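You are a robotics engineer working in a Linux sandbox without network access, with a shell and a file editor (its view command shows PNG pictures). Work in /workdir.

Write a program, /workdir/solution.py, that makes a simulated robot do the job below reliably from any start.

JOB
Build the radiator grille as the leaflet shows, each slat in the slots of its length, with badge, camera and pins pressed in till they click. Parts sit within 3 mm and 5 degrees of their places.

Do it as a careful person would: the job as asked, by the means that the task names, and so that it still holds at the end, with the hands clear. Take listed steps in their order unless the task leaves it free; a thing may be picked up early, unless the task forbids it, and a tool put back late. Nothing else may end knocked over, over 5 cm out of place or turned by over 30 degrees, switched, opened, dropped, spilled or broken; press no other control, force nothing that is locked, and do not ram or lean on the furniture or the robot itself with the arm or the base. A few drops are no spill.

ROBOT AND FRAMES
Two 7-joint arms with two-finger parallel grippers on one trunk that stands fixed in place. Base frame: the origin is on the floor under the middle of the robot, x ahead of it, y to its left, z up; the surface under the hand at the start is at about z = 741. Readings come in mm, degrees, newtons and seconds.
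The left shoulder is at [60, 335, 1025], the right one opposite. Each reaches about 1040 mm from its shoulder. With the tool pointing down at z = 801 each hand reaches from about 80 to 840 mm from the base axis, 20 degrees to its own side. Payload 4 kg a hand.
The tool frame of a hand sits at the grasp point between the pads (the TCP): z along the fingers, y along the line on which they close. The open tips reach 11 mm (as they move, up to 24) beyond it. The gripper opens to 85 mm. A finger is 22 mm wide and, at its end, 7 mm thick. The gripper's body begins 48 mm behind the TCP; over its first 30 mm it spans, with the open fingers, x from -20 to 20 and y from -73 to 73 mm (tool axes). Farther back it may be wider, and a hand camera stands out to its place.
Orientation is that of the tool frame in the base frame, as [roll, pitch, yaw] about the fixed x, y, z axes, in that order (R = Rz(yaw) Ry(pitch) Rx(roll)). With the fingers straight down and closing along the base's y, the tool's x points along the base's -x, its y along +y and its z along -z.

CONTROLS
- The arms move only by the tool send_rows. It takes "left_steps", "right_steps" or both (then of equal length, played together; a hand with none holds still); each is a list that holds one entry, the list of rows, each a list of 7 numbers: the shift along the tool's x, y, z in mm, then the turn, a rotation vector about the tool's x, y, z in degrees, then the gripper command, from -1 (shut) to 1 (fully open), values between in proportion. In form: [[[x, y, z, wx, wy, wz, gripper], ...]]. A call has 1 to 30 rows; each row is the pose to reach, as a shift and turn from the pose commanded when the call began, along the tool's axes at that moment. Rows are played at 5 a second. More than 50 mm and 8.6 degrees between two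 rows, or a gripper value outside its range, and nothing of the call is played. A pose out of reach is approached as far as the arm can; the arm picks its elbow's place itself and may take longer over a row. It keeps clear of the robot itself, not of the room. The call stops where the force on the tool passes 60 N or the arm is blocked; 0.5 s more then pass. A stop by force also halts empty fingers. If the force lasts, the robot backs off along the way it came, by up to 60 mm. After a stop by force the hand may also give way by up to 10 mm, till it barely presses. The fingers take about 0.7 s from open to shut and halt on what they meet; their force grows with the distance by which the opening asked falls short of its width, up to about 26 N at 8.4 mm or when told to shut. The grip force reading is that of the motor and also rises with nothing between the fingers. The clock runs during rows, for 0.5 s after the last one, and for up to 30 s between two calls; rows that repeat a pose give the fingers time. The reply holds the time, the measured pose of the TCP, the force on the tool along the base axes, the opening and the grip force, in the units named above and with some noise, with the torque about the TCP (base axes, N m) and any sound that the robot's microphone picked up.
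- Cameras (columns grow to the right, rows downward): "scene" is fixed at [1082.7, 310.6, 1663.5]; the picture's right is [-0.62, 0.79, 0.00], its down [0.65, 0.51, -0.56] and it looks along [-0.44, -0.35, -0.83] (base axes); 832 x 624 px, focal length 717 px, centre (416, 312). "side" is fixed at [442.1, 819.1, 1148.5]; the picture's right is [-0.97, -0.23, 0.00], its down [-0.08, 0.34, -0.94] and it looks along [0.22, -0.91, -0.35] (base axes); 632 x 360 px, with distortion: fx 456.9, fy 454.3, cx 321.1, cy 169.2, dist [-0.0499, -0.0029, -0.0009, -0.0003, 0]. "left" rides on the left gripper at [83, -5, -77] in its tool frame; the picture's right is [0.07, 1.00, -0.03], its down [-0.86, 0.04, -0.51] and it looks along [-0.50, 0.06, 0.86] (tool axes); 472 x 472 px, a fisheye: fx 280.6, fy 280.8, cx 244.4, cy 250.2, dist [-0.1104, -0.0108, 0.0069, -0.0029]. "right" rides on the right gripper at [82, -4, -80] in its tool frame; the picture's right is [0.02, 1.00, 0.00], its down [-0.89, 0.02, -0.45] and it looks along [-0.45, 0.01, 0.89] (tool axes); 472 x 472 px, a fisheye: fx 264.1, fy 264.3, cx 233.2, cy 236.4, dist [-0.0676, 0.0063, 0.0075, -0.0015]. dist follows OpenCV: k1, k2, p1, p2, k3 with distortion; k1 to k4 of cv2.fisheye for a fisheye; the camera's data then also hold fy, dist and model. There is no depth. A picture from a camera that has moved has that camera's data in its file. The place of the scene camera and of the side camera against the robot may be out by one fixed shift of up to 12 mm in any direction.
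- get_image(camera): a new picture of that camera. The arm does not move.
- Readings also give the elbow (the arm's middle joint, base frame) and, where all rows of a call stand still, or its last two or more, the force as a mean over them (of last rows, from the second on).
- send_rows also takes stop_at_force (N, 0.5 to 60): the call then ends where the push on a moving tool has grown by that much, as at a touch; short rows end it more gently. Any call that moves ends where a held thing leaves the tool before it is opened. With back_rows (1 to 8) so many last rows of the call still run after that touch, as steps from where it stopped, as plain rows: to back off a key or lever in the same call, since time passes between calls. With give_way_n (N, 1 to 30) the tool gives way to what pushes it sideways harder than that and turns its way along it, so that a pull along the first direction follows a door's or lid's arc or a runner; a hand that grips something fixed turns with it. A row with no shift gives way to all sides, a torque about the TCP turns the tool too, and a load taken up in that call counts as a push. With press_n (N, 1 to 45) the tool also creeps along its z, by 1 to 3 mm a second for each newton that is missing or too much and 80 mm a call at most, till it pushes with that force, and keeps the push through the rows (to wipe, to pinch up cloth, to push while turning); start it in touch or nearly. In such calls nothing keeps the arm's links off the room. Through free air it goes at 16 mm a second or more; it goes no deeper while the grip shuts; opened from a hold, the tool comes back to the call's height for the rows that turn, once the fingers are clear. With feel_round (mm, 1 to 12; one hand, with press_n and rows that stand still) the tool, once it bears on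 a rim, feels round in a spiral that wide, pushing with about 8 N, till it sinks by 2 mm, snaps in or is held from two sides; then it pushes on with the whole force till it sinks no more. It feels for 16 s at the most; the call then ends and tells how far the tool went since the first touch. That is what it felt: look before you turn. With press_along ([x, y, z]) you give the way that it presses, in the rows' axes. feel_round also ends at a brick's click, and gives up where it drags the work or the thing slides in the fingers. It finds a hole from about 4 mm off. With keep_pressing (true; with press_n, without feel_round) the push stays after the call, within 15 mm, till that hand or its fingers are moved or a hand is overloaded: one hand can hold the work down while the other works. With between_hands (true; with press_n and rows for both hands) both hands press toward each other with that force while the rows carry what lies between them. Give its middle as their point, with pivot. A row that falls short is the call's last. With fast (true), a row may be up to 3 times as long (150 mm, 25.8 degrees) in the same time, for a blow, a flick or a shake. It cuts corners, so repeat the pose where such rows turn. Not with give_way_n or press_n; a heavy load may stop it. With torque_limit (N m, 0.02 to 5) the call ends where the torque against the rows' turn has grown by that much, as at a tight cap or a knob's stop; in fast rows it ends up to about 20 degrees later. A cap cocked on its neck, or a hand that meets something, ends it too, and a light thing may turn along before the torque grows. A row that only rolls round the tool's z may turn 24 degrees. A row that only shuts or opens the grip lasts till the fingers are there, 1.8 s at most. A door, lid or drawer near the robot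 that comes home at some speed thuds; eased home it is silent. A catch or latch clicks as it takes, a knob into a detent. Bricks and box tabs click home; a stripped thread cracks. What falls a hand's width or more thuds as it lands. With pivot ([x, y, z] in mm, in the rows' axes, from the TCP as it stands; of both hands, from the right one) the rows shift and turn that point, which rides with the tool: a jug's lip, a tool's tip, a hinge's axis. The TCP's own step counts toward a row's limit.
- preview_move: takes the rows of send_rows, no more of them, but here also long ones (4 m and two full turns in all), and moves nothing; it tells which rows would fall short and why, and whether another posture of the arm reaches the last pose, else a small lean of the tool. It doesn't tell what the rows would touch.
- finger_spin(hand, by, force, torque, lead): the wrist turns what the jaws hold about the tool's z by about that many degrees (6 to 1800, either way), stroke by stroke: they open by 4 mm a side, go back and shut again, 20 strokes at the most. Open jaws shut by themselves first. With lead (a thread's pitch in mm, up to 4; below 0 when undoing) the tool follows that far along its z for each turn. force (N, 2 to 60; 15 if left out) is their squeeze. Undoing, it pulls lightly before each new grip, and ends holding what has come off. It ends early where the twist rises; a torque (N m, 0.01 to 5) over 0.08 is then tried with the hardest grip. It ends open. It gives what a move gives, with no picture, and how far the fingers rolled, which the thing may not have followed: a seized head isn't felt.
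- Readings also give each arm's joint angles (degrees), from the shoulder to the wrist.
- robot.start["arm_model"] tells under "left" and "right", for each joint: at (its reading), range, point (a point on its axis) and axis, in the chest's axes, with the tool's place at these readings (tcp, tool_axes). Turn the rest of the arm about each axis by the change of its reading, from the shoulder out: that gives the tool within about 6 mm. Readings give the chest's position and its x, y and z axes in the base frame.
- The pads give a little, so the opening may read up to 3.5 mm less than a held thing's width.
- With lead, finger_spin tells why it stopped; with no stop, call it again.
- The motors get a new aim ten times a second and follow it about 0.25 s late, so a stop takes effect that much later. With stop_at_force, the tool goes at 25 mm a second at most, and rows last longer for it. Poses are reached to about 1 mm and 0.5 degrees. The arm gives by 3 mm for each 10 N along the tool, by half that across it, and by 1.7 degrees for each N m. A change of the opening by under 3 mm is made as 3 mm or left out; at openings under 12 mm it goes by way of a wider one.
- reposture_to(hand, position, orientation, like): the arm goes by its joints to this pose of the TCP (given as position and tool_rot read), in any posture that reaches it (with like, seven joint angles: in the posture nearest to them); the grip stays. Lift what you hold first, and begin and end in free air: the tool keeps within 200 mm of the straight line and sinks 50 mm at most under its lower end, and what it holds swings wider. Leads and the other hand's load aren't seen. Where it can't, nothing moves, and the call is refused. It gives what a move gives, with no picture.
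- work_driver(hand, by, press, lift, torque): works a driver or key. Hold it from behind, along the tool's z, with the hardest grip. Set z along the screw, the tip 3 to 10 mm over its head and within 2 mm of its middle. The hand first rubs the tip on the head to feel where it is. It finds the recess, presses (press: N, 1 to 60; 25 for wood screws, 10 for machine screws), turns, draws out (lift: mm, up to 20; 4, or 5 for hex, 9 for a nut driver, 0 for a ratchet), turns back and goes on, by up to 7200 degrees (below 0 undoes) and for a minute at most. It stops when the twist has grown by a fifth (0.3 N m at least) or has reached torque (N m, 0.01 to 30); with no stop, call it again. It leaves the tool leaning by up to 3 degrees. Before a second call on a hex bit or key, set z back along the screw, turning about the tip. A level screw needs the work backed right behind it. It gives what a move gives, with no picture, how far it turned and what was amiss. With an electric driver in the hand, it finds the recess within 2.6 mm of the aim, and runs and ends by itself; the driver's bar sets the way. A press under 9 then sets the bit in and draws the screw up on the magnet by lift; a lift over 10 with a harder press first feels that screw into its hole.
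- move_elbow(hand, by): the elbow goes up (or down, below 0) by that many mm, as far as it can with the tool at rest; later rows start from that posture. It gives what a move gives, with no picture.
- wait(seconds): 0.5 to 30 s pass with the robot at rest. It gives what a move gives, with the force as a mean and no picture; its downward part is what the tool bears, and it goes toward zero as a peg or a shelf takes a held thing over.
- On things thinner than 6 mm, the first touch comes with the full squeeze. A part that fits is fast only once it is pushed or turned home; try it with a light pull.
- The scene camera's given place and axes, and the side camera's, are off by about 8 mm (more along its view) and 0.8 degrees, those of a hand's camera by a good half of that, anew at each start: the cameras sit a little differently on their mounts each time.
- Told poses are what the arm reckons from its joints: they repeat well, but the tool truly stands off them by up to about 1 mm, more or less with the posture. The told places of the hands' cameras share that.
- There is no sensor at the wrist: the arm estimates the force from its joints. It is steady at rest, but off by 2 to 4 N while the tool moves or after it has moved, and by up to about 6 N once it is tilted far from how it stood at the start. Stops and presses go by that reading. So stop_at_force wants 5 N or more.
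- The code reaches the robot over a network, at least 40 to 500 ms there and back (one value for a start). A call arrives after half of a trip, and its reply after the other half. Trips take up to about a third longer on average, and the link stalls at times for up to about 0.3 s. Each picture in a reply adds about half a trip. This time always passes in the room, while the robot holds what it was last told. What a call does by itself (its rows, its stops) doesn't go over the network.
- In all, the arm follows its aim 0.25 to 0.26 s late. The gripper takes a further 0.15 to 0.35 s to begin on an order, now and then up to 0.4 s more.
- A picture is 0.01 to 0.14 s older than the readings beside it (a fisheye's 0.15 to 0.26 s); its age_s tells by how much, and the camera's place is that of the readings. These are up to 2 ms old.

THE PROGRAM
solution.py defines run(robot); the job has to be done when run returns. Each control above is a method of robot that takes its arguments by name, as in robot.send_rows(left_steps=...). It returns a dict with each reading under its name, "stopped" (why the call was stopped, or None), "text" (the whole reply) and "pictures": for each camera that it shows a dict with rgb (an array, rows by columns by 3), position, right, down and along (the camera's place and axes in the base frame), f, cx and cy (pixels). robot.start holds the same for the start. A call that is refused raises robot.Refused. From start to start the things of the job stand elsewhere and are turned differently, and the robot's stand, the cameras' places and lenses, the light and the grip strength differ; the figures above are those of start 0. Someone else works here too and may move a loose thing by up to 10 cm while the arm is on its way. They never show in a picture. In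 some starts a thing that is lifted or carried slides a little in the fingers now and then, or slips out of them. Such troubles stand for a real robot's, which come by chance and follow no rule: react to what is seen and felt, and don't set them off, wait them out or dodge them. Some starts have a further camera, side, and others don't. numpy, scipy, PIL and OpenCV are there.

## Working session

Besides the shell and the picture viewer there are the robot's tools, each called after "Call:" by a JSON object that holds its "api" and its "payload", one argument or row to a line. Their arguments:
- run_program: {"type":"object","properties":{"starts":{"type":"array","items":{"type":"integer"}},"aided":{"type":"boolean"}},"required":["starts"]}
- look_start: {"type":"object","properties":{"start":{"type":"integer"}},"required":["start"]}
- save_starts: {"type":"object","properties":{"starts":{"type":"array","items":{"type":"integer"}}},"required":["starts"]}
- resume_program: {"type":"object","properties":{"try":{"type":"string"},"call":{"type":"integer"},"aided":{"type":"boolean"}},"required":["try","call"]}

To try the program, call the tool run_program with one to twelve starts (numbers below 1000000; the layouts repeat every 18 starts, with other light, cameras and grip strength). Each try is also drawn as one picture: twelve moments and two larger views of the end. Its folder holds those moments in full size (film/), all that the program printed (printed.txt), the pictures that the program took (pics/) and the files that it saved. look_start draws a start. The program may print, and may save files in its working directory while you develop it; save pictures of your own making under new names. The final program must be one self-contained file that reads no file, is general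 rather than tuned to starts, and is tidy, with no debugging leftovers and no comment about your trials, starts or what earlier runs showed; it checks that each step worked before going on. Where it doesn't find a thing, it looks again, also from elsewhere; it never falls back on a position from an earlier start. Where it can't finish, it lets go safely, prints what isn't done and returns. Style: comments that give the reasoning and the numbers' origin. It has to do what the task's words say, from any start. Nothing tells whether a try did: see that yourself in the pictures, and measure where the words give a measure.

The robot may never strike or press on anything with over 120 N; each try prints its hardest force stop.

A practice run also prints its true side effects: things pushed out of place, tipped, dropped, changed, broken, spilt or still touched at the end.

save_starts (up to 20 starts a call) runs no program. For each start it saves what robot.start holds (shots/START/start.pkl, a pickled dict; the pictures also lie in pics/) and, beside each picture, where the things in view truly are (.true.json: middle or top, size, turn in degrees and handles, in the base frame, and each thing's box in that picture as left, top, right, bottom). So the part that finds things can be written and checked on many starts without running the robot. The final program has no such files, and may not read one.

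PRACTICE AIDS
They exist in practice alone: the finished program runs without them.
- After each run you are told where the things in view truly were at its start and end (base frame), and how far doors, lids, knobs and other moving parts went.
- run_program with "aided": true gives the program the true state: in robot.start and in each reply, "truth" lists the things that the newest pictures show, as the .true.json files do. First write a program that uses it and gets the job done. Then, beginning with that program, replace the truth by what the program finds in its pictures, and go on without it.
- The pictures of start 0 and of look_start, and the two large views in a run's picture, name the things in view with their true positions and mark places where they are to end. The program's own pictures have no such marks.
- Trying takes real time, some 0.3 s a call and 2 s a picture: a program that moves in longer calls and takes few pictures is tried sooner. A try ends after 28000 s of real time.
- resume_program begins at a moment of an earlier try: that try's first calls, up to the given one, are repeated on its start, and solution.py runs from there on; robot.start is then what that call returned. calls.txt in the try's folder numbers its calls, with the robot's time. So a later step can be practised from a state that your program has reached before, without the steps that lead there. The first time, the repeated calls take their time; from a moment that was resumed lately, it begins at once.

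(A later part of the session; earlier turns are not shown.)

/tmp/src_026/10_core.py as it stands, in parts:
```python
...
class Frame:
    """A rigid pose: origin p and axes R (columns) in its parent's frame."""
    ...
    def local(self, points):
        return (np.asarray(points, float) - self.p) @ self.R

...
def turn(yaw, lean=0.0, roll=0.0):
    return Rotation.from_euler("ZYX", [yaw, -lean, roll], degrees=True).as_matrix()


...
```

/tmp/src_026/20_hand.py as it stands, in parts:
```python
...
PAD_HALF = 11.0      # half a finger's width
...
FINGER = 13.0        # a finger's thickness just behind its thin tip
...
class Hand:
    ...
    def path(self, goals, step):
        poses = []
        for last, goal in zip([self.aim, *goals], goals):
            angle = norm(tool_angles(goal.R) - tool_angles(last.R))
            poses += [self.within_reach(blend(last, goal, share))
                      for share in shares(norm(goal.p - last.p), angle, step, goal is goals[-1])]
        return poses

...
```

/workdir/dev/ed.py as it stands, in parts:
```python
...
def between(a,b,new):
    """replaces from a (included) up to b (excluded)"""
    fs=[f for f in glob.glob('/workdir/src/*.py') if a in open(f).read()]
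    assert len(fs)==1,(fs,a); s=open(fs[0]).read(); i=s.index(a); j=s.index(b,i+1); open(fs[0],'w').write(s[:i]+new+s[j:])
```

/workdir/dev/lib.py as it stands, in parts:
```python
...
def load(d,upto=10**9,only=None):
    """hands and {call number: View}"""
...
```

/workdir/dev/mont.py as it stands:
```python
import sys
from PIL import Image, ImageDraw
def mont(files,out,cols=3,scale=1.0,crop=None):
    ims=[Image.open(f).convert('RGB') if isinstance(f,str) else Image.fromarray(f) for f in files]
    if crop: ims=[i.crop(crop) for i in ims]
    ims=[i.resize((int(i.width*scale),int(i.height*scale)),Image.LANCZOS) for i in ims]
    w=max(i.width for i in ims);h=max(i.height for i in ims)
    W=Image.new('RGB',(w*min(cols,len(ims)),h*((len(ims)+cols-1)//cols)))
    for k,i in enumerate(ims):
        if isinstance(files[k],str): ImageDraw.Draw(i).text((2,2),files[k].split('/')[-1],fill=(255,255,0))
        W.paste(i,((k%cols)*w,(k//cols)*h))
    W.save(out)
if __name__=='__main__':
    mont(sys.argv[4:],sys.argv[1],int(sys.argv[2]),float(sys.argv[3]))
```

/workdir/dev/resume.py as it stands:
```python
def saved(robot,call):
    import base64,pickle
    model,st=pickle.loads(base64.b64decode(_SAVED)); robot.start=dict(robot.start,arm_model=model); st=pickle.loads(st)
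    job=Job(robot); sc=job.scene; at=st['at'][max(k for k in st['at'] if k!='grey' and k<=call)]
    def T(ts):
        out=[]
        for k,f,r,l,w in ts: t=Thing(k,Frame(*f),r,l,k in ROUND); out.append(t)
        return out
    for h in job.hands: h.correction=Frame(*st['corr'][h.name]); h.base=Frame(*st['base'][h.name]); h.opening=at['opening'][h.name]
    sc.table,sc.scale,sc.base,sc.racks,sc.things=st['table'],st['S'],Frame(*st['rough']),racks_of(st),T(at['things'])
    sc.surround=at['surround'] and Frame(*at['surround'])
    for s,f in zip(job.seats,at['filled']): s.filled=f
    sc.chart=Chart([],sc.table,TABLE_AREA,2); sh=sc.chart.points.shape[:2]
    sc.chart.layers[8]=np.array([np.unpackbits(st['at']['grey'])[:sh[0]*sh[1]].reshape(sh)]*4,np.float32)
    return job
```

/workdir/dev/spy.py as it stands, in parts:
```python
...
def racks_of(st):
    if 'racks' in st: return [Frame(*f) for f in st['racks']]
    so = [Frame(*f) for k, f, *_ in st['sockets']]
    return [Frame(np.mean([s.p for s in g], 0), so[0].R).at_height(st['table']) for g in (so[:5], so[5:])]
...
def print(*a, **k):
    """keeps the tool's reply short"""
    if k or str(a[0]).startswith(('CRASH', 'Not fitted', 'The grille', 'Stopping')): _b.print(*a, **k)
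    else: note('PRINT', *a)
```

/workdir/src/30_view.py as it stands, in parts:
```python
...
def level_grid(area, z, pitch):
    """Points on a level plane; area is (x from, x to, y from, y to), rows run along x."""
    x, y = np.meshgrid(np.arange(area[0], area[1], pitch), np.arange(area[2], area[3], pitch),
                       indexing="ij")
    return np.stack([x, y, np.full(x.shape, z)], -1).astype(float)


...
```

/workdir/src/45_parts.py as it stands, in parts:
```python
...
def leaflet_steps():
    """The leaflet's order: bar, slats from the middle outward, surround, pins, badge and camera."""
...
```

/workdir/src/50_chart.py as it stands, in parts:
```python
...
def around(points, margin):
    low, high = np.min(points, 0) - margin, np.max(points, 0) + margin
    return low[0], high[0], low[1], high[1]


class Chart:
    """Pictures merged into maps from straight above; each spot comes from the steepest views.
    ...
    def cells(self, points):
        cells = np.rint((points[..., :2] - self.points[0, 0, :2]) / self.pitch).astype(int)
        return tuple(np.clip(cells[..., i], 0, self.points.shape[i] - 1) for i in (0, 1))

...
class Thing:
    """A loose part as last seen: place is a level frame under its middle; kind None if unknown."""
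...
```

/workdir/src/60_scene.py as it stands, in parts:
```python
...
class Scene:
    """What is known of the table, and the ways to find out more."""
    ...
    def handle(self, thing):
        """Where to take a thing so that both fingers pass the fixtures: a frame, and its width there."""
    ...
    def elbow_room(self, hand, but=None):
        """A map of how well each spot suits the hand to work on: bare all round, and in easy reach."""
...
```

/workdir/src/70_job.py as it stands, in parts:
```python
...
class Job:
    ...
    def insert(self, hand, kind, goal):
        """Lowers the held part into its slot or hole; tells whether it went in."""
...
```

```bash
cd /workdir && sed -n 1,290p src/70_job.py
```

```text
# ----------------------------------------------------------------------------------------------
# The job
# ----------------------------------------------------------------------------------------------

LEANS = (15, 20, 25, 30, 35, 40, 45)
CARRY = 20.0         # mm a row with a part in the hand: if it slips, it isn't thrown far
ROUNDS = 50          # tries at one seat, the steps of a recovery included
SCANS = 8            # searches of the whole table for one part
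# Tries at a fallen part: how far along and across it from its middle, and the spare opening. Of a
# slat in the grille only the chrome shows; its 11 mm foot may lie to either side of that.
GRABS = ((0, 0, 10), (0, 0, 32), (12, 5, 22), (-12, -5, 22))


def pinch(width, lowest, ahead=0.0, lean=15.0, yaw=0.0):
    """The tool's pose, in a level frame, that has the fingers' lowest corner at this height."""
    axes = tool_axes(0, lean)
    tips = np.array([ahead, 0, lowest + PAD_HALF * abs(axes[2, 0])])
    return Frame([0, 0, 0], turn(yaw)) * Frame(tips - axes[:, 2] * tip_length(width), axes)


class Trip:
    """A part's way to its seat, kept till it is known what came of it."""

    def __init__(self, seat, before, target):
        self.seat, self.target = seat, target
        self.before = before       # a picture of the empty seat
        self.arrived = False       # the part has left the hand at its seat
        self.lost = False          # if it isn't seated, there is no telling where it is
        self.digs = 0              # tries at getting it out of the grille again


class Job:
    def __init__(self, robot):
        self.robot = robot
        self.hands = [Hand(robot, "left"), Hand(robot, "right")]
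        self.seats = leaflet_steps()
        self.scene = Scene(self.hands, self.seats)
        self.trip = None           # the last part's trip, while its end is unknown

    def begin(self):
        for hand in self.hands:
            hand.face_forward()
            hand.park()
        for _ in range(3):
            try:
                return self.scene.survey()
            except Failed as trouble:
                print(f"Looking again: {trouble}.")
        raise Failed("the work isn't found")

    def build(self):
        tries = collections.Counter()
        while seat := next((seat for seat in self.seats if not seat.filled), None):
            tries[seat] += 1
            if tries[seat] > ROUNDS or self.scene.scans > SCANS:
                raise Failed(f"the {seat.kind} couldn't be fitted")
            try:
                self.attempt(seat)
            except (Failed, self.robot.Refused) as trouble:
                print(f"{seat.kind}: {trouble}; trying again.")
                self.clear_hands()
            if seat.filled:
                self.scene.mishap, self.scene.scans = None, 0
                note(checkpoint(self))

    def attempt(self, seat):
        """Fills the seat, or takes the next step toward having its part stand ready."""
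        scene = self.scene
        thing = scene.surround if seat.kind == "surround" else scene.choose(seat)
        if self.trip:
            self.confirm(self.trip)
        elif not thing:
            scene.scan()
        elif seat.kind == "surround":
            self.fit_surround(seat)
        elif thing.awkward or thing.rest != UPRIGHT or thing.kind != seat.kind:
            self.make_ready(thing)
        else:
            self.fit_part(seat, thing)

    def use(self, hand):
        """Gets the other hand out of this one's way."""
        other = next(other for other in self.hands if other is not hand)
        other.park()
        return other

    def clear_hands(self):
        """Sets down what a hand still holds, and parks both."""
        for hand in self.hands:
            try:
                if hand.holds:
                    self.use(hand)
                    self.put_aside(hand, hand.aim.R)
            except (Failed, self.robot.Refused) as trouble:
                print(f"While clearing the {hand.name} hand: {trouble}.")
        for hand in self.hands:
            try:
                if hand.opening == 0:
                    hand.release()
                hand.park()
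            except (Failed, self.robot.Refused) as trouble:
                print(f"While parking the {hand.name} hand: {trouble}.")

    # -- one part into its seat ----------------------------------------------------------------

    def grip_on(self, kind, lean, yaw=0.0):
        return pinch(*np.multiply(GRIPS[kind], self.scene.scale), lean, yaw)

    def plan(self, seat, thing):
        """The hand, and its lean and yaw on the part, that reach both the part and its seat."""
        yaws = (0, 20, -20) if thing.kind == "pin" else (0,)
        ways = [(hand, lean, yaw) for hand in self.hands for lean in LEANS for yaw in yaws
                if all(hand.reaches(pose * self.grip_on(thing.kind, lean, yaw))
                       for pose in (thing.place, self.scene.pose_of(hand, seat)))]
        if not ways:
            thing.awkward = True
            raise Failed("no hand reaches both the part and its seat")
        return min(ways, key=lambda way: way[1] + abs(way[2]) / 5
                   + 6 * (way[0].side * thing.place.p[1] < 0))

    def fit_part(self, seat, thing):
        scene, kind = self.scene, seat.kind
        if not thing.sure:
            thing.place = Frame(thing.place.p, turn(wrap(thing.place.yaw, 180)))
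        hand, lean, yaw = self.plan(seat, thing)
        self.use(hand)
        before, target = scene.sight(hand, seat, hand.base.yaw + yaw, lean)
        seen = scene.inspect(hand, thing, thing.place.yaw + yaw, lean)
        change = thing.place.inverse() * seen.place
        if (seen.kind, seen.rest, seen.awkward) != (kind, UPRIGHT, False):
            raise Failed("from close by the part looks different")
        if norm(change.p) > 12 or abs(change.yaw) > 12:
            raise Failed("the part has been moved")
        grip = self.grip_on(kind, lean, yaw)
        self.take(hand, seen, seen.place * grip, GRIPS[kind][0] * scene.scale)
        # The pads centre the part between them; along them it stays where the hand found it.
        grip = grip * Frame((seen.place * grip).local(hand.pose.p) * [1, 0, 1])
        trip = self.trip = Trip(seat, before, target)
        try:
            self.deliver(hand, seat, grip.inverse(), target)
        except Dropped as trouble:
            print(f"{kind}: {trouble}.")
        scene.mishap = hand.pose.p
        stayed, trip.arrived = (norm((hand.pose.p - (end * grip).p)[:2]) < 25
                                for end in (seen.place, target))
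        trip.lost = not stayed
        if stayed:                 # it has most likely dropped back onto its place
            scene.things.append(seen)
        hand.release(9 if kind in ROUND else 4.5)
        self.confirm(trip)

    def confirm(self, trip):
        """Makes sure that the part is seated, or else that it doesn't stay in the grille."""
        scene, seat, hand = self.scene, trip.seat, trip.before.hand
        self.use(hand)
        if trip.arrived and seat.kind in ROUND and self.press_home(hand, seat.kind, trip.target):
            seat.filled, self.trip = True, None
            return
        hand.travel(trip.before.tool, OPEN)
        after = hand.look()
        if trip.arrived and seat.kind not in ROUND and self.is_seated(after, seat):
            seat.filled, self.trip = True, None
            return
        trip.arrived = False
        stray = scene.stray(trip.before, after, seat.kind)
        note("LOST", seat.kind, tr(trip.target.p, seat.kind))
        if stray and trip.digs < 2 * len(GRABS):
            self.dig_out(trip, stray)
            return
        if trip.digs:
            self.audit()
        self.trip = None
        if trip.lost and not (trip.digs and scene.choose(seat)):
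            scene.scan()

    def take(self, hand, thing, pose, width):
        """Shuts the fingers on a part that stands free, and checks that they hold it."""
        # Where a neighbour is in one finger's way, that finger keeps closer to the part.
        for aside, room in ((0, 8), (2, 6), (-2, 6)):
            goal = pose * Frame([0, aside, 0])
            hand.move(goal.moved(35 * UP), opening=width + room)
            hand.feel(goal, step=4)
            if hand.pose.p[2] < pose.p[2] + 3:
                break
            hand.rise(pose.p[2] + 40 - hand.pose.p[2])
        else:
            thing.awkward = True
            raise Failed("the fingers met something on the way down")
        self.scene.forget(thing)
        hand.grip(0)
        note("grip", hand.gap, width, hand.pose.p - pose.p)
        if abs(hand.gap - width) > 3:
            hand.grip(width + 8)
            hand.rise(40)
            self.scene.things.append(thing)
            raise Failed("the fingers didn't shut on the part")

    def deliver(self, hand, seat, held, target):
        """Carries the part round the base to its gate, and from there into its seat."""
        scene, kind = self.scene, seat.kind
        # Its foot passes 4 mm over the seated slats, or over the seated pins once there are any.
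        height = scene.table + (49 if kind in ROUND else 42) * scene.scale
        self.draw_clear([hand], (hand.aim * held)(SHAPES[kind].edges[:, 0] * scene.scale))
        start = (hand.aim * held).at_height(height)
        gate = Frame(hand.base(seat.gate * scene.scale), target.R).at_height(height)
        way = [start, *(Frame(spot, target.R).at_height(height)
                        for spot in scene.way_round(start.p, gate.p)), gate]
        hand.move(start * held.inverse(), step=10)
        hand.move(*(pose * held.inverse() for pose in way[1:]), step=CARRY)
        held = self.check_hold(hand, kind, held)
        over, goal = (pose * held.inverse() for pose in (target.at_height(height), target))
        hand.move(over, step=CARRY)
        hand.clicked = False
        for along in (-0.2, -1.2, 0.8):         # a slot leaves a tab about 0.5 mm either way
            if self.insert(hand, kind, goal.moved(along * target.R[:, 0])):
                return
            hand.rise(over.p[2] - hand.pose.p[2])
        raise Failed("it doesn't go into its seat")

    def draw_clear(self, hands, outline):
        """Slides what the hands hold out from under the base's edge, which overhangs the table."""
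        ways = lifted(circle(1, step=3), 0)
        base = self.scene.outline(self.scene.base, BASE_OUTLINE)
        overlaps = (base @ ways.T).max(0) + 4 - (outline @ ways.T).min(0)
        if overlaps.min() > 0:
            shift = overlaps.min() * ways[overlaps.argmin()]
            note("DRAW", shift)
            play({hand: [hand.aim.moved(share * shift) for share in shares(norm(shift), 0, 5, False)]
                  for hand in hands})

    def check_hold(self, hand, kind, held):
        """The part's pose in the hand, by a picture. Between flat pads it slides along x and z."""
        view = hand.look()
        guess = hand.pose * held
        still, slid = (Fit([view], SHAPES[kind], guess, self.scene.scale, doubt, reaches)
                       for doubt, reaches in (((0.3, 0.5, 0.2, 0, 0, 0.3), (1.5, 1)),
                                              ((3, 0.5, 2, 0, 0, 0.3), (5, 3, 1.5, 1))))
        note("HOLD", guess.inverse() * still.pose, still.score, guess.inverse() * slid.pose, 0, slid.score, guess.p, tr(guess.p + 10 * UP))
        return hand.pose.inverse() * (slid if slid.score > still.score + 0.1 else still).pose

    def insert(self, hand, kind, goal):
        """Lowers the held part into its slot or hole; tells whether it went in."""
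        depth = (stem(kind) if kind in ROUND else -SLOT_FLOOR) * self.scene.scale
        # The slots' and holes' chamfers lead a part in best the way that the arm creeps.
        aim = goal.moved(0.6 * hand.inward())
        hand.move(aim.moved((depth + 3) * UP), step=CARRY)
        # A stem's barb meets the hole's throat 3 to 6 mm in. Pushing on straight down from there
        # would let the arm creep and lever the part out of the fingers.
        hand.feel(aim.moved((depth - 6.5 if kind in ROUND else -1) * UP), step=1.5)
        note("INSERT", hand.pose.p - goal.p - (kind in ROUND) * depth * UP)
        if hand.pose.p[2] - goal.p[2] > (depth - 2 if kind in ROUND else 3):
            hand.feel_round()
            note("FELT", hand.pose.p - goal.p - (kind in ROUND) * depth * UP)
        if kind in ROUND and hand.pose.p[2] - goal.p[2] < depth - 2:
            hand.push(17)                       # the barb takes up to 12 N to get through
            note("PUSHED", hand.pose.p - goal.p)
        return hand.pose.p[2] - goal.p[2] < 0.55 * depth

    def probe(self, hand, spot):
        """Comes down on a spot with the shut fingertips' edge; returns how far above it they stop."""
        poses = (Frame(spot + 4 * UP, tool_axes(hand.base.yaw, lean)) * Frame([PAD_HALF - 1, 0, -TIP])
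                 for lean in LEANS)
        pose = next((pose for pose in poses if hand.reaches(pose)), None)
        if not pose:
            raise Failed("a seat is out of reach")
        back = -hand.downward()
        hand.move(pose.moved(31 * back), opening=0)
        hand.move(pose.moved(14 * back), step=10)
        hand.feel(pose.moved(-12 * back))
        note("PROBE", "x", hand.pose.p[2] - pose.p[2] + 4)
        return hand.pose.p[2] - pose.p[2] + 4

    def press_home(self, hand, kind, target):
        """Presses ever harder till the part has clicked and its top is down where it belongs."""
        crown = target([0, 0, tallness(kind) * self.scene.scale])
        # Press fits take up to 42 N, and the force is known only to 6 N.
        for force in (28, 40, 51, 51, None):
            proud = self.probe(hand, crown)
            # If no click was heard, it has to have borne the hardest push.
            home = abs(proud) < (3.5 if hand.clicked else 0 if force else 1.5)
            if home or not force or not -3.5 < proud < 17:
                hand.rise(35)
                return home
            hand.push(force)
            note("PRESS", force, hand.pose([1 - PAD_HALF, 0, TIP]) - crown, hand.force)
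            hand.rise(35)

    def is_seated(self, view, seat):
        """Judges a slat or the bar by a picture or, if glare spoils that, by touching both ends."""
        if self.scene.shows_seated([view], seat):
```

```bash
cd /workdir && sed -n 290,540p src/70_job.py
```

```text
        if self.scene.shows_seated([view], seat):
            return True
        hand, scale = view.hand, self.scene.scale
        end = SHAPES[seat.kind].edges[:, 0, 0].max() - 17
        for x in (end, -end):
            spot = np.multiply([x, 0, CRESTS[seat.kind]], scale)
            proud = self.probe(hand, self.scene.pose_of(hand, seat)(spot))
            hand.rise(35)
            if abs(proud) > 2:
                return False
        return True

    def audit(self):
        """After fishing a part out of the grille: are the others still in their seats?"""
        scene = self.scene
        for seat in self.loosely_seated():
            hand = self.nearest_hand(scene.base(seat.place))
            pose = scene.pose_of(hand, seat)
            if not self.is_seated(hand.look_at(pose.p + 5 * UP, pose.yaw), seat):
                seat.filled = False
                self.lift_out(seat)

    def loosely_seated(self):
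        """The filled seats of the slats and the bar, as long as no surround holds them down."""
        filled = [seat for seat in self.seats if seat.filled]
        return filled if all(seat.kind in CRESTS for seat in filled) else []

    # -- the surround, with both hands ---------------------------------------------------------

    def fit_surround(self, seat):
        scene, scale = self.scene, self.scene.scale
        lies, scene.surround = scene.surround, None
        width = GRIPS["surround"][0] * scale
        ends = {hand: Frame([0, hand.side * 170.5 * scale, 0]) for hand in self.hands}
        grips = {hand: end * self.grip_on("surround", 15) for hand, end in ends.items()}
        poses = {}
        for hand in self.hands:
            hand.park()
        for hand, end in ends.items():
            view = hand.look_at(lies(0.85 * end.p + [15, 0, 0]), lies.yaw)
            fit = Fit([view], SURROUND, lies, scale, (3, 3, 0, 0, 0, 0.3))
            note("SUR", fit.pose, fit.score, tr(lies.p, "surround"))
            if fit.score < 0.4:
                raise Failed("it isn't where it was")
            poses[hand] = fit.pose
        for hand in self.hands:
            hand.move((poses[hand] * grips[hand]).moved(35 * UP), opening=width + 12)
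        for hand in self.hands:
            hand.feel(poses[hand] * grips[hand], step=4)
        scene.mishap = lies.p
        try:
            grip_with(self.hands, 0)
            if any(abs(hand.gap - width) > 3 for hand in self.hands):
                raise Failed("the fingers didn't shut on both its ends")
            grips = {hand: poses[hand].inverse() * hand.aim for hand in self.hands}
            targets = {hand: scene.pose_of(hand, seat) for hand in self.hands}
            height = max(scene.table + 44 * scale, lies.p[2] + 20)
            if lies.p[2] < scene.table + 5:
                self.draw_clear(self.hands, scene.outline(lies, SURROUND_OUTER))
                poses = {hand: hand.aim * grips[hand].inverse() for hand in self.hands}
            self.carry_both(grips, {hand: poses[hand].at_height(height) for hand in poses}, 10)
            self.carry_both(grips, {hand: targets[hand].at_height(height) for hand in poses}, 15)
            self.carry_both(grips, {hand: targets[hand].moved(-2 * UP) for hand in poses}, 2,
                            stop_at_force=12)
            note("LAID", [(hand.pose.p - (targets[hand] * grips[hand]).p).round(1).tolist() for hand in poses])
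        except Failed:
            for hand in self.hands:
                if hand.holds:
                    hand.feel(hand.aim.at_height(scene.table + TIP))
            raise
        finally:
            grip_with(self.hands, width + 6)
            for hand in self.hands:
                hand.rise(40)
        views = [hand.look_at(targets[hand](0.7 * end.p), hand.base.yaw) for hand, end in ends.items()]
        seat.filled = all([scene.shows_seated([view], seat) for view in views])

    def carry_both(self, grips, goals, step, **options):
        """Moves what both hands hold to its goal, which each hand reckons in its own way."""
        flip = Frame([0, 0, 0], FINGERS_DOWN)
        ways = {hand: (hand.aim * grips[hand].inverse() * flip, goals[hand] * flip) for hand in grips}
        distance = max(norm((goals[hand] * grips[hand]).p - hand.aim.p) for hand in grips)
        angle = max(norm(tool_angles(a.R) - tool_angles(b.R)) for a, b in ways.values())
        parts = [*shares(distance, angle, step, True), 1, 1]
        trouble = play({hand: [blend(*way, share) * flip * grips[hand] for share in parts]
                        for hand, way in ways.items()}, **options)
        if trouble and not options:
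            raise Failed(f"the hands didn't get there ({trouble})")

    # -- parts that have fallen ----------------------------------------------------------------

    def nearest_hand(self, spot):
        hand = min(self.hands, key=lambda hand: norm(hand.shoulder - spot))
        self.use(hand)
        return hand

    def make_ready(self, thing):
        """Brings a part that doesn't stand free and upright one step nearer to that."""
        scene = self.scene
        hand, awkward = self.nearest_hand(thing.place.p), thing.awkward and thing.sure
        thing = scene.inspect(hand, thing)
        thing.awkward |= awkward
        if thing.rest == UPRIGHT and not thing.awkward:
            return
        # The hand's yaw for righting it: a head has to point away, a slat's top to the other hand.
        heading = wrap(thing.place.yaw + 180 * (thing.rest[1] == -90 * hand.side))
        if thing.rest == ON_HEAD:
            heading = 0
        free = scene.lies_free(hand, thing)
        if free and not thing.kind:            # like a slat on its head, which topples at 23 degrees
            self.fetch_out(thing, -thing.place.yaw, 35)
        elif thing.awkward or thing.rest == UPRIGHT or not free or abs(heading) > 30:
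            self.fetch_out(thing, -heading if thing.kind else 0)
        elif thing.kind in ROUND:
            self.stand_up(hand, thing, heading)
        else:
            self.hand_over(hand, thing, heading)

    def dig_out(self, trip, stray):
        """Makes one try at a part that lies in the grille, or lifts a slat out of that try's way."""
        scene = self.scene
        way = ahead, aside, room = GRABS[trip.digs % len(GRABS)]
        width = min(stray.width * scene.scale, 50)
        span = [PAD_HALF + 2, (width + room) / 2 + 8]
        for seat in self.loosely_seated()[::-1]:
            pose = scene.pose_of(trip.before.hand, seat)
            points = stray.place.local(pose(stencil(seat.kind, UPRIGHT)[1] * scene.scale))[:, :2]
            in_the_way = (np.abs(points - [ahead, aside]) < span).all(1).any()
            beneath = (np.abs(points) < [35, 2]).all(1).any()
            if seat.kind in SLAT_LENGTHS and in_the_way and not beneath:
                seat.filled = False
                seat.filled = not self.lift_out(seat)
                if not seat.filled:
                    return
        trip.digs += 1
        self.grab(stray.place, width, way, girth(trip.seat.kind) * scene.scale + 3)

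    def fetch_out(self, thing, by, roll=0.0):
        """Brings a thing on the table to a free spot, turned and rolled by so much."""
        self.scene.forget(thing)
        place, width = self.scene.handle(thing)
        if not any(self.grab(place, width, way, OPEN, by, roll) for way in GRABS):
            raise Failed("the fingers get no hold of the fallen part")

    def lift_out(self, seat):
        """Takes a slat or the bar out of its seat again; tells whether it came."""
        width = GRIPS[seat.kind][0] * self.scene.scale
        return self.grab(self.scene.pose_of(self.hands[0], seat), width, GRABS[0], width + 3)

    def grab(self, place, width, way, widest, by=0.0, roll=0.0):
        """Takes what is at a place, as deep as the fingers get, and puts it aside; False if it can't."""
        scene, (ahead, aside, room) = self.scene, way
        hand, yaw = self.nearest_hand(place.p), wrap(place.yaw, 180)
        place = Frame(place.p, turn(yaw)).at_height(scene.table) * Frame([ahead, aside, 0])
        poses = (place * pinch(width, 1.5, 0, lean) for lean in (0, 8, *LEANS))
        pose = next((pose for pose in poses if hand.reaches(pose) and scene.has_room(pose)), None)
        if not pose:
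            return False
        hand.travel(pose.moved(65 * scene.scale * UP), min(width + room, OPEN))
        if hand.feel(pose, 8, step=3):
            hand.move(hand.pose.moved(1.5 * UP))
        hand.grip(0)
        note("FETCH", hand.pose.p - pose.p, hand.gap)
        # What is wider than the part can be has a neighbour or the surround in it as well.
        if not hand.holds or hand.gap > widest:
            hand.release()
            return False
        if hand.pose.p[2] < pose.p[2] + 8:
            self.draw_clear([hand], hand.pose(lifted(box(-80, 80, 20), TIP)))
        lean = tool_angles(pose.R)[1]
        self.put_aside(hand, tool_axes(np.clip(wrap(yaw + by), -135, 135), lean, -roll * hand.side))
        return True

    def put_aside(self, hand, axes):
        """Turns the tool to these axes and sets what it holds down on a free spot, by touch."""
        scene = self.scene
        spot = scene.free_spot(hand)
        down = Frame(spot - axes[:, 2] * tip_length(hand.gap), axes)
        try:
            # Low and clear of the grille, in case it falls again.
            high = hand.aim.at_height(max(hand.pose.p[2] + 15, scene.table + TIP + 70 * scene.scale))
            if hand.feel(high, 12, 5):
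                hand.release()
                raise Failed("what the fingers hold is stuck")
            back = high.moved([min(0, scene.base.p[0] - 190 - high.p[0]), 0, 0])
            hand.move(back, down.at_height(high.p[2]), down.moved(40 * UP), step=CARRY)
            hand.feel(down, 8, step=3)
        finally:
            scene.mishap = hand.pose.p
        hand.grip(hand.gap + 14)
        hand.rise(45)
        scene.inspect(hand, Thing(None, Frame(spot)))

    def hand_over(self, giver, thing, heading):
        """Stands a lying slat or bar up. One hand can roll only 45 degrees near the table, so the
        two meet in a V: one holds it by foot and top, the other takes it by its sides."""
        scene, scale, kind = self.scene, self.scene.scale, thing.kind
        taker = self.use(giver)
        thickness, width = tallness(kind) * scale + 1, GRIPS[kind][0] * scale
        place = Frame(thing.place.p, turn(heading))
        lying = place * Frame([0, giver.side * thickness / 2, width / 2], turn(0, 0, 90 * giver.side))
        # The pads are 22 mm wide, so 14 mm to either side of the middle leaves 6 mm between them.
        pose = place * pinch(thickness, max(1.5, width - 20), 14, 0)
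        grip = pinch(width, GRIPS[kind][1] * scale, -14)
        self.take(giver, thing, pose, thickness)
        scene.mishap = pose.p
        meeting = Frame([500, 150 * giver.side, scene.table + 110], turn(0, 0, 45 * giver.side))
        giver.travel(meeting * lying.inverse() * pose, step=CARRY)
        scene.mishap = meeting.p
        goal = taker.base * giver.base.inverse() * meeting * grip
        taker.travel(goal * Frame([0, 0, -70]), width + 14)
        taker.move(goal * Frame([0, 0, -25]))
        taker.feel(goal, step=3)
        taker.grip(0)
        note("HANDOVER", taker.pose.p - goal.p, taker.gap, width)
        keeper, other = (taker, giver) if abs(taker.gap - width) < 3 else (giver, taker)
        other.grip(other.gap + 12)
        other.move(other.aim * Frame([0, 0, -70]), step=10)
        other.park()
        self.put_aside(keeper, grip.R if keeper is taker else FINGERS_DOWN)

    def stand_up(self, hand, thing, heading):
        """Swings a fallen round part onto its stem, or from its head onto its side.

        The hand takes the head from beyond it, leaning back as far as its camera clears the table.
        Swung forward it lies nearly flat, which the arm reaches only from the side.
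        """
        tilt, ahead = (98, -8) if thing.rest == ON_HEAD else (-thing.rest[0], 3)
        width = GRIPS[thing.kind][0] * self.scene.scale
        pose = pinch(width, 1, ahead, -28, heading).moved(thing.place.at_height(self.scene.table).p)
        self.take(hand, thing, pose, width)
        self.put_aside(hand, tool_axes(-70 * hand.side, tilt - 28))


def run(robot):
    job = Job(robot)
    try:
        job.begin()
        job.build()
    except (Failed, robot.Refused) as trouble:
        print(f"Stopping: {trouble}.")
    job.clear_hands()
    missing = [seat.kind for seat in job.seats if not seat.filled]
    print("Not fitted: " + ", ".join(missing) if missing else "The grille is built.")
    note(verdict(job))
```

```bash
cd /workdir && cat dev/spy.py dev/go.py dev/build.py dev/lib.py; ls runs | tail -20
```

```text
# ---- development harness (not part of the final program) ----
import pickle as _pickle, traceback as _tb, time as _time
_F = None
_CALLS = []
def note(*a):
    global _F
    if _F is None: _F = open('notes.txt', 'w')
    f = lambda v: (np.round(v, 2).tolist() if isinstance(v, (np.ndarray, float, np.floating)) else
                   f'<{np.round(v.p, 2).tolist()} {v.yaw:.2f}>' if isinstance(v, Frame) else v)
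    print(f"[{len(_CALLS)}]", " ".join(map(str, map(f, a))).replace("np.float64", ""), file=_F, flush=True)
class _Spy:
    def __init__(s, robot):
        s._r = robot; s.start = robot.start; s.Refused = robot.Refused; s.truth = robot.start.get('truth')
    def __getattr__(s, name):
        def call(**kw):
            try: r = getattr(s._r, name)(**kw)
            except s._r.Refused as e:
                _CALLS.append((name, kw, {'refused': str(e)})); note('REFUSED', name, e); raise
            k = dict(r); k['pictures'] = {c: {a: b for a, b in p.items() if a != 'rgb'} for c, p in (r.get('pictures') or {}).items()}
            _CALLS.append((name, kw, k))
            if r.get('truth') and name == 'get_image': s.truth = r['truth']
            ex = {a: b for a, b in r.items() if a not in s.start and 'allow' not in a and 'mean force' not in a and a not in ('taken', 'truth')}
            ex = {a: b for a, b in ex.items() if not a.startswith('stopped in') and a != 'stops so far'}
            if ex or r.get('stopped'): note('  reply', (r.get('stopped') or '').split(';')[0].replace('the force on the tool changed by as much as was asked', 'touch'), ex or '')
            return r
        return call
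_ROBOT = []
def tr(p, kind=''):
    T = _ROBOT[0].truth or [] if _ROBOT else []
    if isinstance(T, dict): T = T['things']
    T = [t for t in T if kind in t['name']]
    if T:
        t = min(T, key=lambda t: norm(np.array(t['centre']) - p)); return t['name'], t['centre'], t['yaw'], t['tilt'], t['foot_top_z'][0]
_STATES = {}
def checkpoint(job):
    sc = job.scene; F = lambda f: f and (f.p, f.R); T = lambda ts: [(t.kind, F(t.place), t.rest, t.likeness, t.width) for t in ts]
    _STATES[len(_CALLS)] = dict(things=T(sc.things), surround=F(sc.surround), filled=[s.filled for s in job.seats], opening={h.name: h.opening for h in job.hands})
    if 'grey' not in _STATES: _STATES['grey'] = np.packbits(np.abs(sc.chart.layer(8)[GREY]) > .4)
    _pickle.dump(dict(table=sc.table, S=sc.scale, rough=F(sc.base), racks=[F(r) for r in sc.racks], base={h.name: F(h.base) for h in job.hands}, corr={h.name: F(h.correction) for h in job.hands}, at=_STATES), open('state.pkl', 'wb'))
    return 'CHECKPOINT %d' % sum(s.filled for s in job.seats)
def racks_of(st):
    if 'racks' in st: return [Frame(*f) for f in st['racks']]
    so = [Frame(*f) for k, f, *_ in st['sockets']]
    return [Frame(np.mean([s.p for s in g], 0), so[0].R).at_height(st['table']) for g in (so[:5], so[5:])]
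def verdict(job):
    """end pictures for judging"""
    if job.scene.base is None: return
    for h in job.hands:
        h.look_from(h.base([-45, 70 * h.side, 215]), h.base.yaw, 15)
        h.look_from(h.base([-260, 60 * h.side, 130]), h.base.yaw, 55); h.park()
    return 'END'
_run = run
def run(robot):
    t = _time.process_time()
    _ROBOT[:] = [_Spy(robot)]
    try: _run(_ROBOT[0])
    except Exception: note(_tb.format_exc()); print('CRASH', _tb.format_exc()[-120:])
    finally:
        note('cpu', _time.process_time() - t)
        if not hasattr(robot, 'replay_marker') or robot.replay_marker is not True:
            _pickle.dump((dict(robot.start, pictures={}), _CALLS), open('log.pkl', 'wb'))
import builtins as _b
def print(*a, **k):
    """keeps the tool's reply short"""
    if k or str(a[0]).startswith(('CRASH', 'Not fitted', 'The grille', 'Stopping')): _b.print(*a, **k)
    else: note('PRINT', *a)

def run(robot):
    job = saved(robot, CALL)
    for h in job.hands:
        if h.gap < 80: h.release()
    job.clear_hands()
    job.scene.mishap = job.scene.base.p
    n = sum(s.filled for s in job.seats) + 1
    attempt = job.attempt
    def att(seat):
        if sum(s.filled for s in job.seats) >= n: raise KeyboardInterrupt
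        attempt(seat)
    job.attempt = att
    try: job.build()
    except KeyboardInterrupt: print('The grille: one more part is in')
    except Failed as e: print('Stopping', e)
CALL = 321
import sys,glob,re
def source(extra=None,final=False):
    s=''.join(open(f).read() for f in sorted(glob.glob('/workdir/src/*.py')))
    if final: return ''.join(l for l in s.splitlines(True) if not re.match(r'\s*note\(',l)).rstrip()+'\n'
    if extra:
        s+=open(extra).read()
        if len(sys.argv)>2:
            import pickle,base64
            d='/workdir/runs/'+sys.argv[2]; start=pickle.load(open(d+'/log.pkl','rb'))[0]
            s+='\n_SAVED=%r\n'%base64.b64encode(pickle.dumps((start['arm_model'],open(d+'/state.pkl','rb').read())))
            s+=open('/workdir/dev/resume.py').read()
    return s+open('/workdir/dev/spy.py').read()
if __name__=='__main__':
    a=sys.argv[1] if len(sys.argv)>1 else None
    s=source(None,True) if a=='final' else source(a)
    from lint import lint; lint(s,a=='final'); open('/workdir/solution.py','w').write(s); print(len(s.splitlines()),'lines')
"""offline: the program's names, plus loading of runs"""
import sys,os,glob,pickle,json,time
sys.path.insert(0,'/workdir/dev')
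from build import source
from mont import mont
_p=f'/tmp/sol_{os.getpid()}.py'; open(_p,'w').write(source().replace('_run = run','_run = globals().get("run")'))
exec(compile(open(_p).read(),_p,'exec'))
from PIL import Image
np.set_printoptions(suppress=True,linewidth=170,precision=2)
_F=sys.stdout; print=_b.print
class Replay:
    replay_marker=True
    class Refused(Exception): pass
    class End(BaseException): pass
    def __init__(s,d):
        s.d=d if d.startswith('/') else '/workdir/runs/'+d
        s.start,s.calls=pickle.load(open(s.d+'/log.pkl','rb')); s.i=0
        fs=sorted((f for f in glob.glob(s.d+'/pics/*.png') if not os.path.basename(f).startswith('000_')),key=lambda f:int(os.path.basename(f).split('_')[0]))
        idx=[i for i,c in enumerate(s.calls) if c[0]=='get_image']
        s.files=dict(zip(idx,fs[len(fs)-len(idx):] if len(fs)>len(idx) else fs))
    def reply(s,i):
        n,kw,r=s.calls[i]
        if n=='get_image':
            r=dict(r,pictures={c:dict(p,rgb=np.array(Image.open(s.files[i]).convert('RGB'))) for c,p in r['pictures'].items()})
        return r
    def __getattr__(s,name):
        def call(**kw):
            if s.i>=len(s.calls) or s.calls[s.i][0]!=name: raise s.End(f'replay ends at {s.i}')
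            s.i+=1
            r=s.reply(s.i-1)
            if 'refused' in r: raise s.Refused(r['refused'])
            return r
        return call
def load(d,upto=10**9,only=None):
    """hands and {call number: View}"""
    r=Replay(d); H={n:Hand(r,n) for n in('left','right')}; V={}
    for i,(n,kw,rep) in enumerate(r.calls[:upto]):
        if n=='get_image' and kw['camera'] in H:
            if only is not None and i+1 not in only and len(H[kw['camera']].mounts)>10: continue
            r.i=i; V[i+1]=H[kw['camera']].look(); V[i+1].truth=rep.get('truth')
        elif 'left_position' in rep:
            for h in H.values(): h.read(rep)
    return r,H,V
def truth(start):
    d={}
    for f in glob.glob(f'/workdir/shots/{start%18}/pics/*.true.json'):
        for t in json.load(open(f))['things']: d[(t['name'],tuple(t['centre']))]=t
    return list(d.values())
def top(view,frame,box,res=.2,gamma=.6,ticks=10,axes=((0,-1,0),(1,0,0))):
    """rectified picture; right=-y, up=x of the frame; box=(u0,u1,v0,v1)"""
    us=np.arange(box[0],box[1],res); vs=np.arange(box[3],box[2],-res)
    P=frame(us[None,:,None]*np.array(axes[0],float)+vs[:,None,None]*np.array(axes[1],float))
    im=cv2.remap(view.rgb,view.project(P).astype(np.float32),None,cv2.INTER_CUBIC)
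    im=(255*(im/255.)**gamma).astype(np.uint8)
    if ticks:
      for v in range(int(np.ceil(box[2]/ticks))*ticks,int(box[3])+1,ticks):
        r=int(round((box[3]-v)/res)); cv2.putText(im,str(v),(0,r+4),0,.35,(0,0,255))
        for u in range(int(np.ceil(box[0]/ticks))*ticks,int(box[1])+1,ticks):
            k=int(round((u-box[0])/res)); cv2.circle(im,(k,r),1,(0,255,255),-1); cv2.putText(im,str(u),(k-10,10),0,.35,(0,0,255))
    return im
def overlay(view,fit_or_shape,pose=None,scale=None,zoom=3,pad=15,hiders=(),gamma=.7,crop=True):
    shape=fit_or_shape
    f=find_edges(view,shape,pose,scale,1.2,hiders)
    im=cv2.resize((255*(view.rgb/255.)**gamma).astype(np.uint8),None,fx=zoom,fy=zoom,interpolation=cv2.INTER_CUBIC)
    if not len(f): return im
    P=pose(f[:,:3]*scale); uv=(view.project(P)+.5)*zoom-.5; miss=((P-f[:,3:6])*f[:,6:9]).sum(1)
    for (u,v),m,c,px in zip(uv,miss,f[:,10],f[:,9]):
        cv2.circle(im,(int(round(u)),int(round(v))),1,(0,255,0) if c>.5 and abs(m)<max(.7,1.2*px) else (255,0,0),-1)
    if not crop: return im
    a=np.maximum(uv.min(0)-pad*zoom,0).astype(int); b=(uv.max(0)+pad*zoom).astype(int)
    return np.ascontiguousarray(im[a[1]:b[1],a[0]:b[0]])
def survey(s):
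    H,V=pickle.load(open(f'/tmp/sv{s}.pkl','rb'))
    for v in V.values(): v.sheen=v.rgb[...,2]-np.float32(.45)*v.rgb[...,0]; v.toned=None
    return [v for v in V.values() if v.gap>50],np.mean([h.table for h in H.values()])
def loadrun(d,**k):
    r,H,V=load(d,**k); st=pickle.load(open(r.d+'/state.pkl','rb'))
    for n,h in H.items(): h.correction=Frame(*st['corr'][n]); h.base=Frame(*st['base'][n])
    return r,H,V,st
def measured(view,shape,pose,scale,hiders=(),reach=1.5):
    """rows: model point (3), seen point at the same height (2), mirrored to y>=0"""
    f=find_edges(view,shape,pose,scale,reach,hiders); f=f[f[:,10]>.7]
    e=pose.local(view.camera.p)/scale; q=pose.local(f[:,3:6])/scale
    q=e+(q-e)*((f[:,2]-e[2])/(q[:,2]-e[2]))[:,None]
    return np.column_stack([f[:,:3],q[:,:2]])
def fold(M): M=M.copy(); s=np.where(M[:,1]<0,-1,1); M[:,1]*=s; M[:,4]*=s; return M
def fitcircle(M,c,r=5):
    q=M[norm(M[:,:2]-c)<r][:,3:]
    return least_squares(lambda x:norm(q-x[:2])-x[2],[*c,r*.7],loss='soft_l1',f_scale=.3).x
def fitpoly(M,half,z):
    """moves the corners of a half outline onto the seen points"""
    half=np.array(half,float); M=M[np.abs(M[:,2]-z)<.01]
    def segs(h): o=mirrored([tuple(p) for p in h]); return o,np.roll(o,-1,0)
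    a,b=segs(half); t=np.clip(((M[:,None,:2]-a)*(b-a)).sum(-1)/((b-a)**2).sum(-1),0,1); d=norm(a+t[...,None]*(b-a)-M[:,None,:2]); k=d.argmin(1); ok=d.min(1)<.1; q=M[ok,3:]; k=k[ok]
    def res(x):
        h=half+x.reshape(-1,2)*np.column_stack([np.ones(len(half)),half[:,1]!=0]); a,b=segs(h); u=unit(b-a)[k]; w=q-a[k]
        return np.r_[u[:,0]*w[:,1]-u[:,1]*w[:,0],x*.3]
    return (half+least_squares(res,np.zeros(half.size),loss='soft_l1',f_scale=.3).x.reshape(-1,2)).round(1).tolist()
def scene_of(d,lo,hi,call=None):
    """a Scene from the pictures lo..hi of a run"""
    r,H,V,st=loadrun(d,upto=hi,only=range(lo,hi+1)); seats=leaflet_steps(); sc=Scene(list(H.values()),seats)
    sc.table,sc.scale,sc.base=st['table'],st['S'],Frame(*st['rough'])
    sc.racks=racks_of(st); sc.things=[Thing(k,Frame(p(np.multiply([0,y,RACK_FLOOR],sc.scale)),sc.base.R),sure=True) for p,(_,ps) in zip(sc.racks,RACKS) for k,y in ps]
    ks=[k for k in st['at'] if k!='grey' and k<=lo]
    if ks:
        at=st['at'][max(ks)]
        for s,f in zip(seats,at['filled']): s.filled=f
        sc.things=[Thing(k,Frame(*f),r_,l,k in ROUND) for k,f,r_,l,w in at['things']]
    sc.chart=Chart([v for k,v in V.items() if lo<=k<=hi],sc.table,TABLE_AREA,2); sc.V=V
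    return sc
def show_stock(sc,f='v/a.png'):
    L=sc.chart.layer(8); im=np.stack([np.abs(L[GREY]),np.abs(sc.chart.layer(24)[GREY]),sc.known(sc.chart)*.5],-1); im=cv2.resize(np.uint8(255*np.clip(im,0,1)),None,fx=1.5,fy=1.5)
    for t in sc.things:
        r,c=sc.chart.cells(t.place.p); cv2.circle(im,(int(c*1.5),int(r*1.5)),12,(0,255,255) if t.kind else (255,0,255),1)
    Image.fromarray(im[::-1,::-1]).save(f)
024_start8
025_start30
025_start35
025_start38
025_start41
025_start44
025_start49
026_start100
026_start101
026_start102
026_start103
026_start104
026_start105
026_start106
026_start107
026_start108
026_start109
027_start102
028_start108
029_start107
```

```bash
cd /workdir && grep -n "INSPECT\|FETCH\|round" runs/028_start108/notes.txt | head -20 | cut -c1-220; cat > /tmp/t108.py <<'E'
import sys; sys.path.insert(0,'/workdir/dev')
from lib import *
st=pickle.load(open('/workdir/runs/026_start108/state.pkl','rb'))
sc=Scene([],leaflet_steps()); sc.table,sc.scale,sc.base=st['table'],st['S'],Frame(*st['rough']); sc.racks=racks_of(st)
print(sc.base.p,sc.base.yaw,sc.scale)
t=Thing('pin',Frame([608,-216,sc.table],turn(77)),(-90,0))
print('local',sc.base.local(t.place.p)/sc.scale)
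f,w=sc.handle(t); print(f.p,f.yaw,w)
E
python /tmp/t108.py
```

```text
2:[43] round [((0, 0), (0.41)), ((-90, 0), (0.88)), ((0, 180), (0.32))]
3:[43] INSPECT pin -> pin (-90, 0) <[608.81, -214.69, 738.97] 76.92> 0.88 ('push pin', [608.0, -216.0, 747.0], 167.0, 90, 741.0)
5:[47] FETCH [-0.11, 0.79, 43.06] 0.0
7:[53] FETCH [0.39, 0.19, 41.56] 0.0
9:[59] FETCH [-0.26, -0.43, 43.56] 0.0
11:[65] FETCH [0.73, -0.39, 33.96] 0.0
14:[106] round [((0, 0), (0.43)), ((-90, 0), (0.86)), ((0, 180), (0.31))]
15:[106] INSPECT pin -> pin (-90, 0) <[608.68, -215.1, 739.61] 76.68> 0.86 ('push pin', [608.0, -216.0, 747.0], 167.0, 90, 741.0)
17:[110] FETCH [0.12, -0.0, 43.66] 0.0
19:[116] FETCH [0.12, -0.9, 42.36] 0.0
21:[122] FETCH [-0.18, -0.13, 43.66] 0.0
23:[128] FETCH [0.02, -0.07, 33.86] 0.0
26:[170] round [((0, 0), (0.45)), ((-90, 0), (0.86)), ((0, 180), (0.34))]
27:[170] INSPECT pin -> pin (-90, 0) <[608.91, -215.24, 739.4] 76.95> 0.86 ('push pin', [608.0, -216.0, 747.0], 167.0, 90, 741.0)
29:[174] FETCH [0.09, 0.54, 43.76] 0.0
31:[180] FETCH [-0.11, -0.06, 41.46] 0.0
33:[186] FETCH [-0.34, -0.18, 42.96] 0.0
35:[192] FETCH [-0.47, -0.34, 33.56] 0.0
38:[234] round [((0, 0), (0.44)), ((-90, 0), (0.87)), ((0, 180), (0.32))]
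39:[234] INSPECT pin -> pin (-90, 0) <[608.88, -215.08, 739.49] 76.62> 0.87 ('push pin', [608.0, -216.0, 747.0], 167.0, 90, 741.0)
[ 731.04 -140.4   764.71] -5.541128592055772 1.0084564967672913
local [-114.2   -86.4   -23.23]
[ 608.   -216.    741.29] 77.0 13.109934457974788
```

```bash
cd /workdir && cat dev/ed.py; cp -r src /tmp/src_030; python - <<'E'
import sys; sys.path.insert(0,'dev')
from ed import *
between('    def handle(self, thing):','    def elbow_room(','''    def handle(self, thing):
        """Where to take a thing so that the fingers best pass the fixtures, and its width there."""
        chart = Chart([], self.table, around([thing.place.p], 120), 1)
        fixtures, points = self.fixtures(chart), thing.place(thing.points * self.scale)
        finger = level_grid((-PAD_HALF, PAD_HALF + 1, 2, FINGER + 2), 0, 2).reshape(-1, 3)
        best = math.inf, thing.place, min(thing.width * self.scale, 50)
        for by, ahead in sorted(itertools.product(range(-90, 90, 10), range(-44, 45, 2)), key=norm):
            frame = thing.place * Frame(turn(by) @ [ahead, 0, 0], turn(by))
            x, y, _ = frame.local(points).T
            if np.mean(np.abs(x) < PAD_HALF) < 6 / (np.ptp(x) + 1):    # the pads need 6 mm of it
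                continue
            y = y[np.abs(x) < PAD_HALF + 2]
            spots = frame(np.vstack([finger + [0, y.max(), 0], [0, y.min(), 0] - finger]))
            overlap = fixtures[chart.cells(spots)].sum()
            if np.ptp(y) < 70 and overlap < best[0]:
                best = overlap, frame * Frame([0, (y.min() + y.max()) / 2, 0]), np.ptp(y) + 1
        return best[1:]

''')
E
cat >> /tmp/t108.py <<'E'
print(sc.base.local(f.p)/sc.scale, f.yaw-sc.base.yaw)
E
time python /tmp/t108.py; grep -n "def elbow_room" -B3 src/60_scene.py
```

```text
import glob
def rep(a,b,n=1):
    fs=[f for f in glob.glob('/workdir/src/*.py') if a in open(f).read()]
    assert len(fs)==1,(fs,a); s=open(fs[0]).read(); assert s.count(a)==n,(s.count(a),a); open(fs[0],'w').write(s.replace(a,b))
def between(a,b,new):
    """replaces from a (included) up to b (excluded)"""
    fs=[f for f in glob.glob('/workdir/src/*.py') if a in open(f).read()]
    assert len(fs)==1,(fs,a); s=open(fs[0]).read(); i=s.index(a); j=s.index(b,i+1); open(fs[0],'w').write(s[:i]+new+s[j:])
[ 731.04 -140.4   764.71] -5.541128592055772 1.0084564967672913
local [-114.2   -86.4   -23.23]
[ 598.9  -211.85  741.29] 157.0 28.865365765503004
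[-123.58  -83.18  -23.23] 162.54112859205577
270-                best = overlap, frame * Frame([0, (y.min() + y.max()) / 2, 0]), np.ptp(y) + 1
271-        return best[1:]
272-
273:    def elbow_room(self, hand, but=None):
real	0m0.559s
user	0m0.685s
sys	0m0.048s
```

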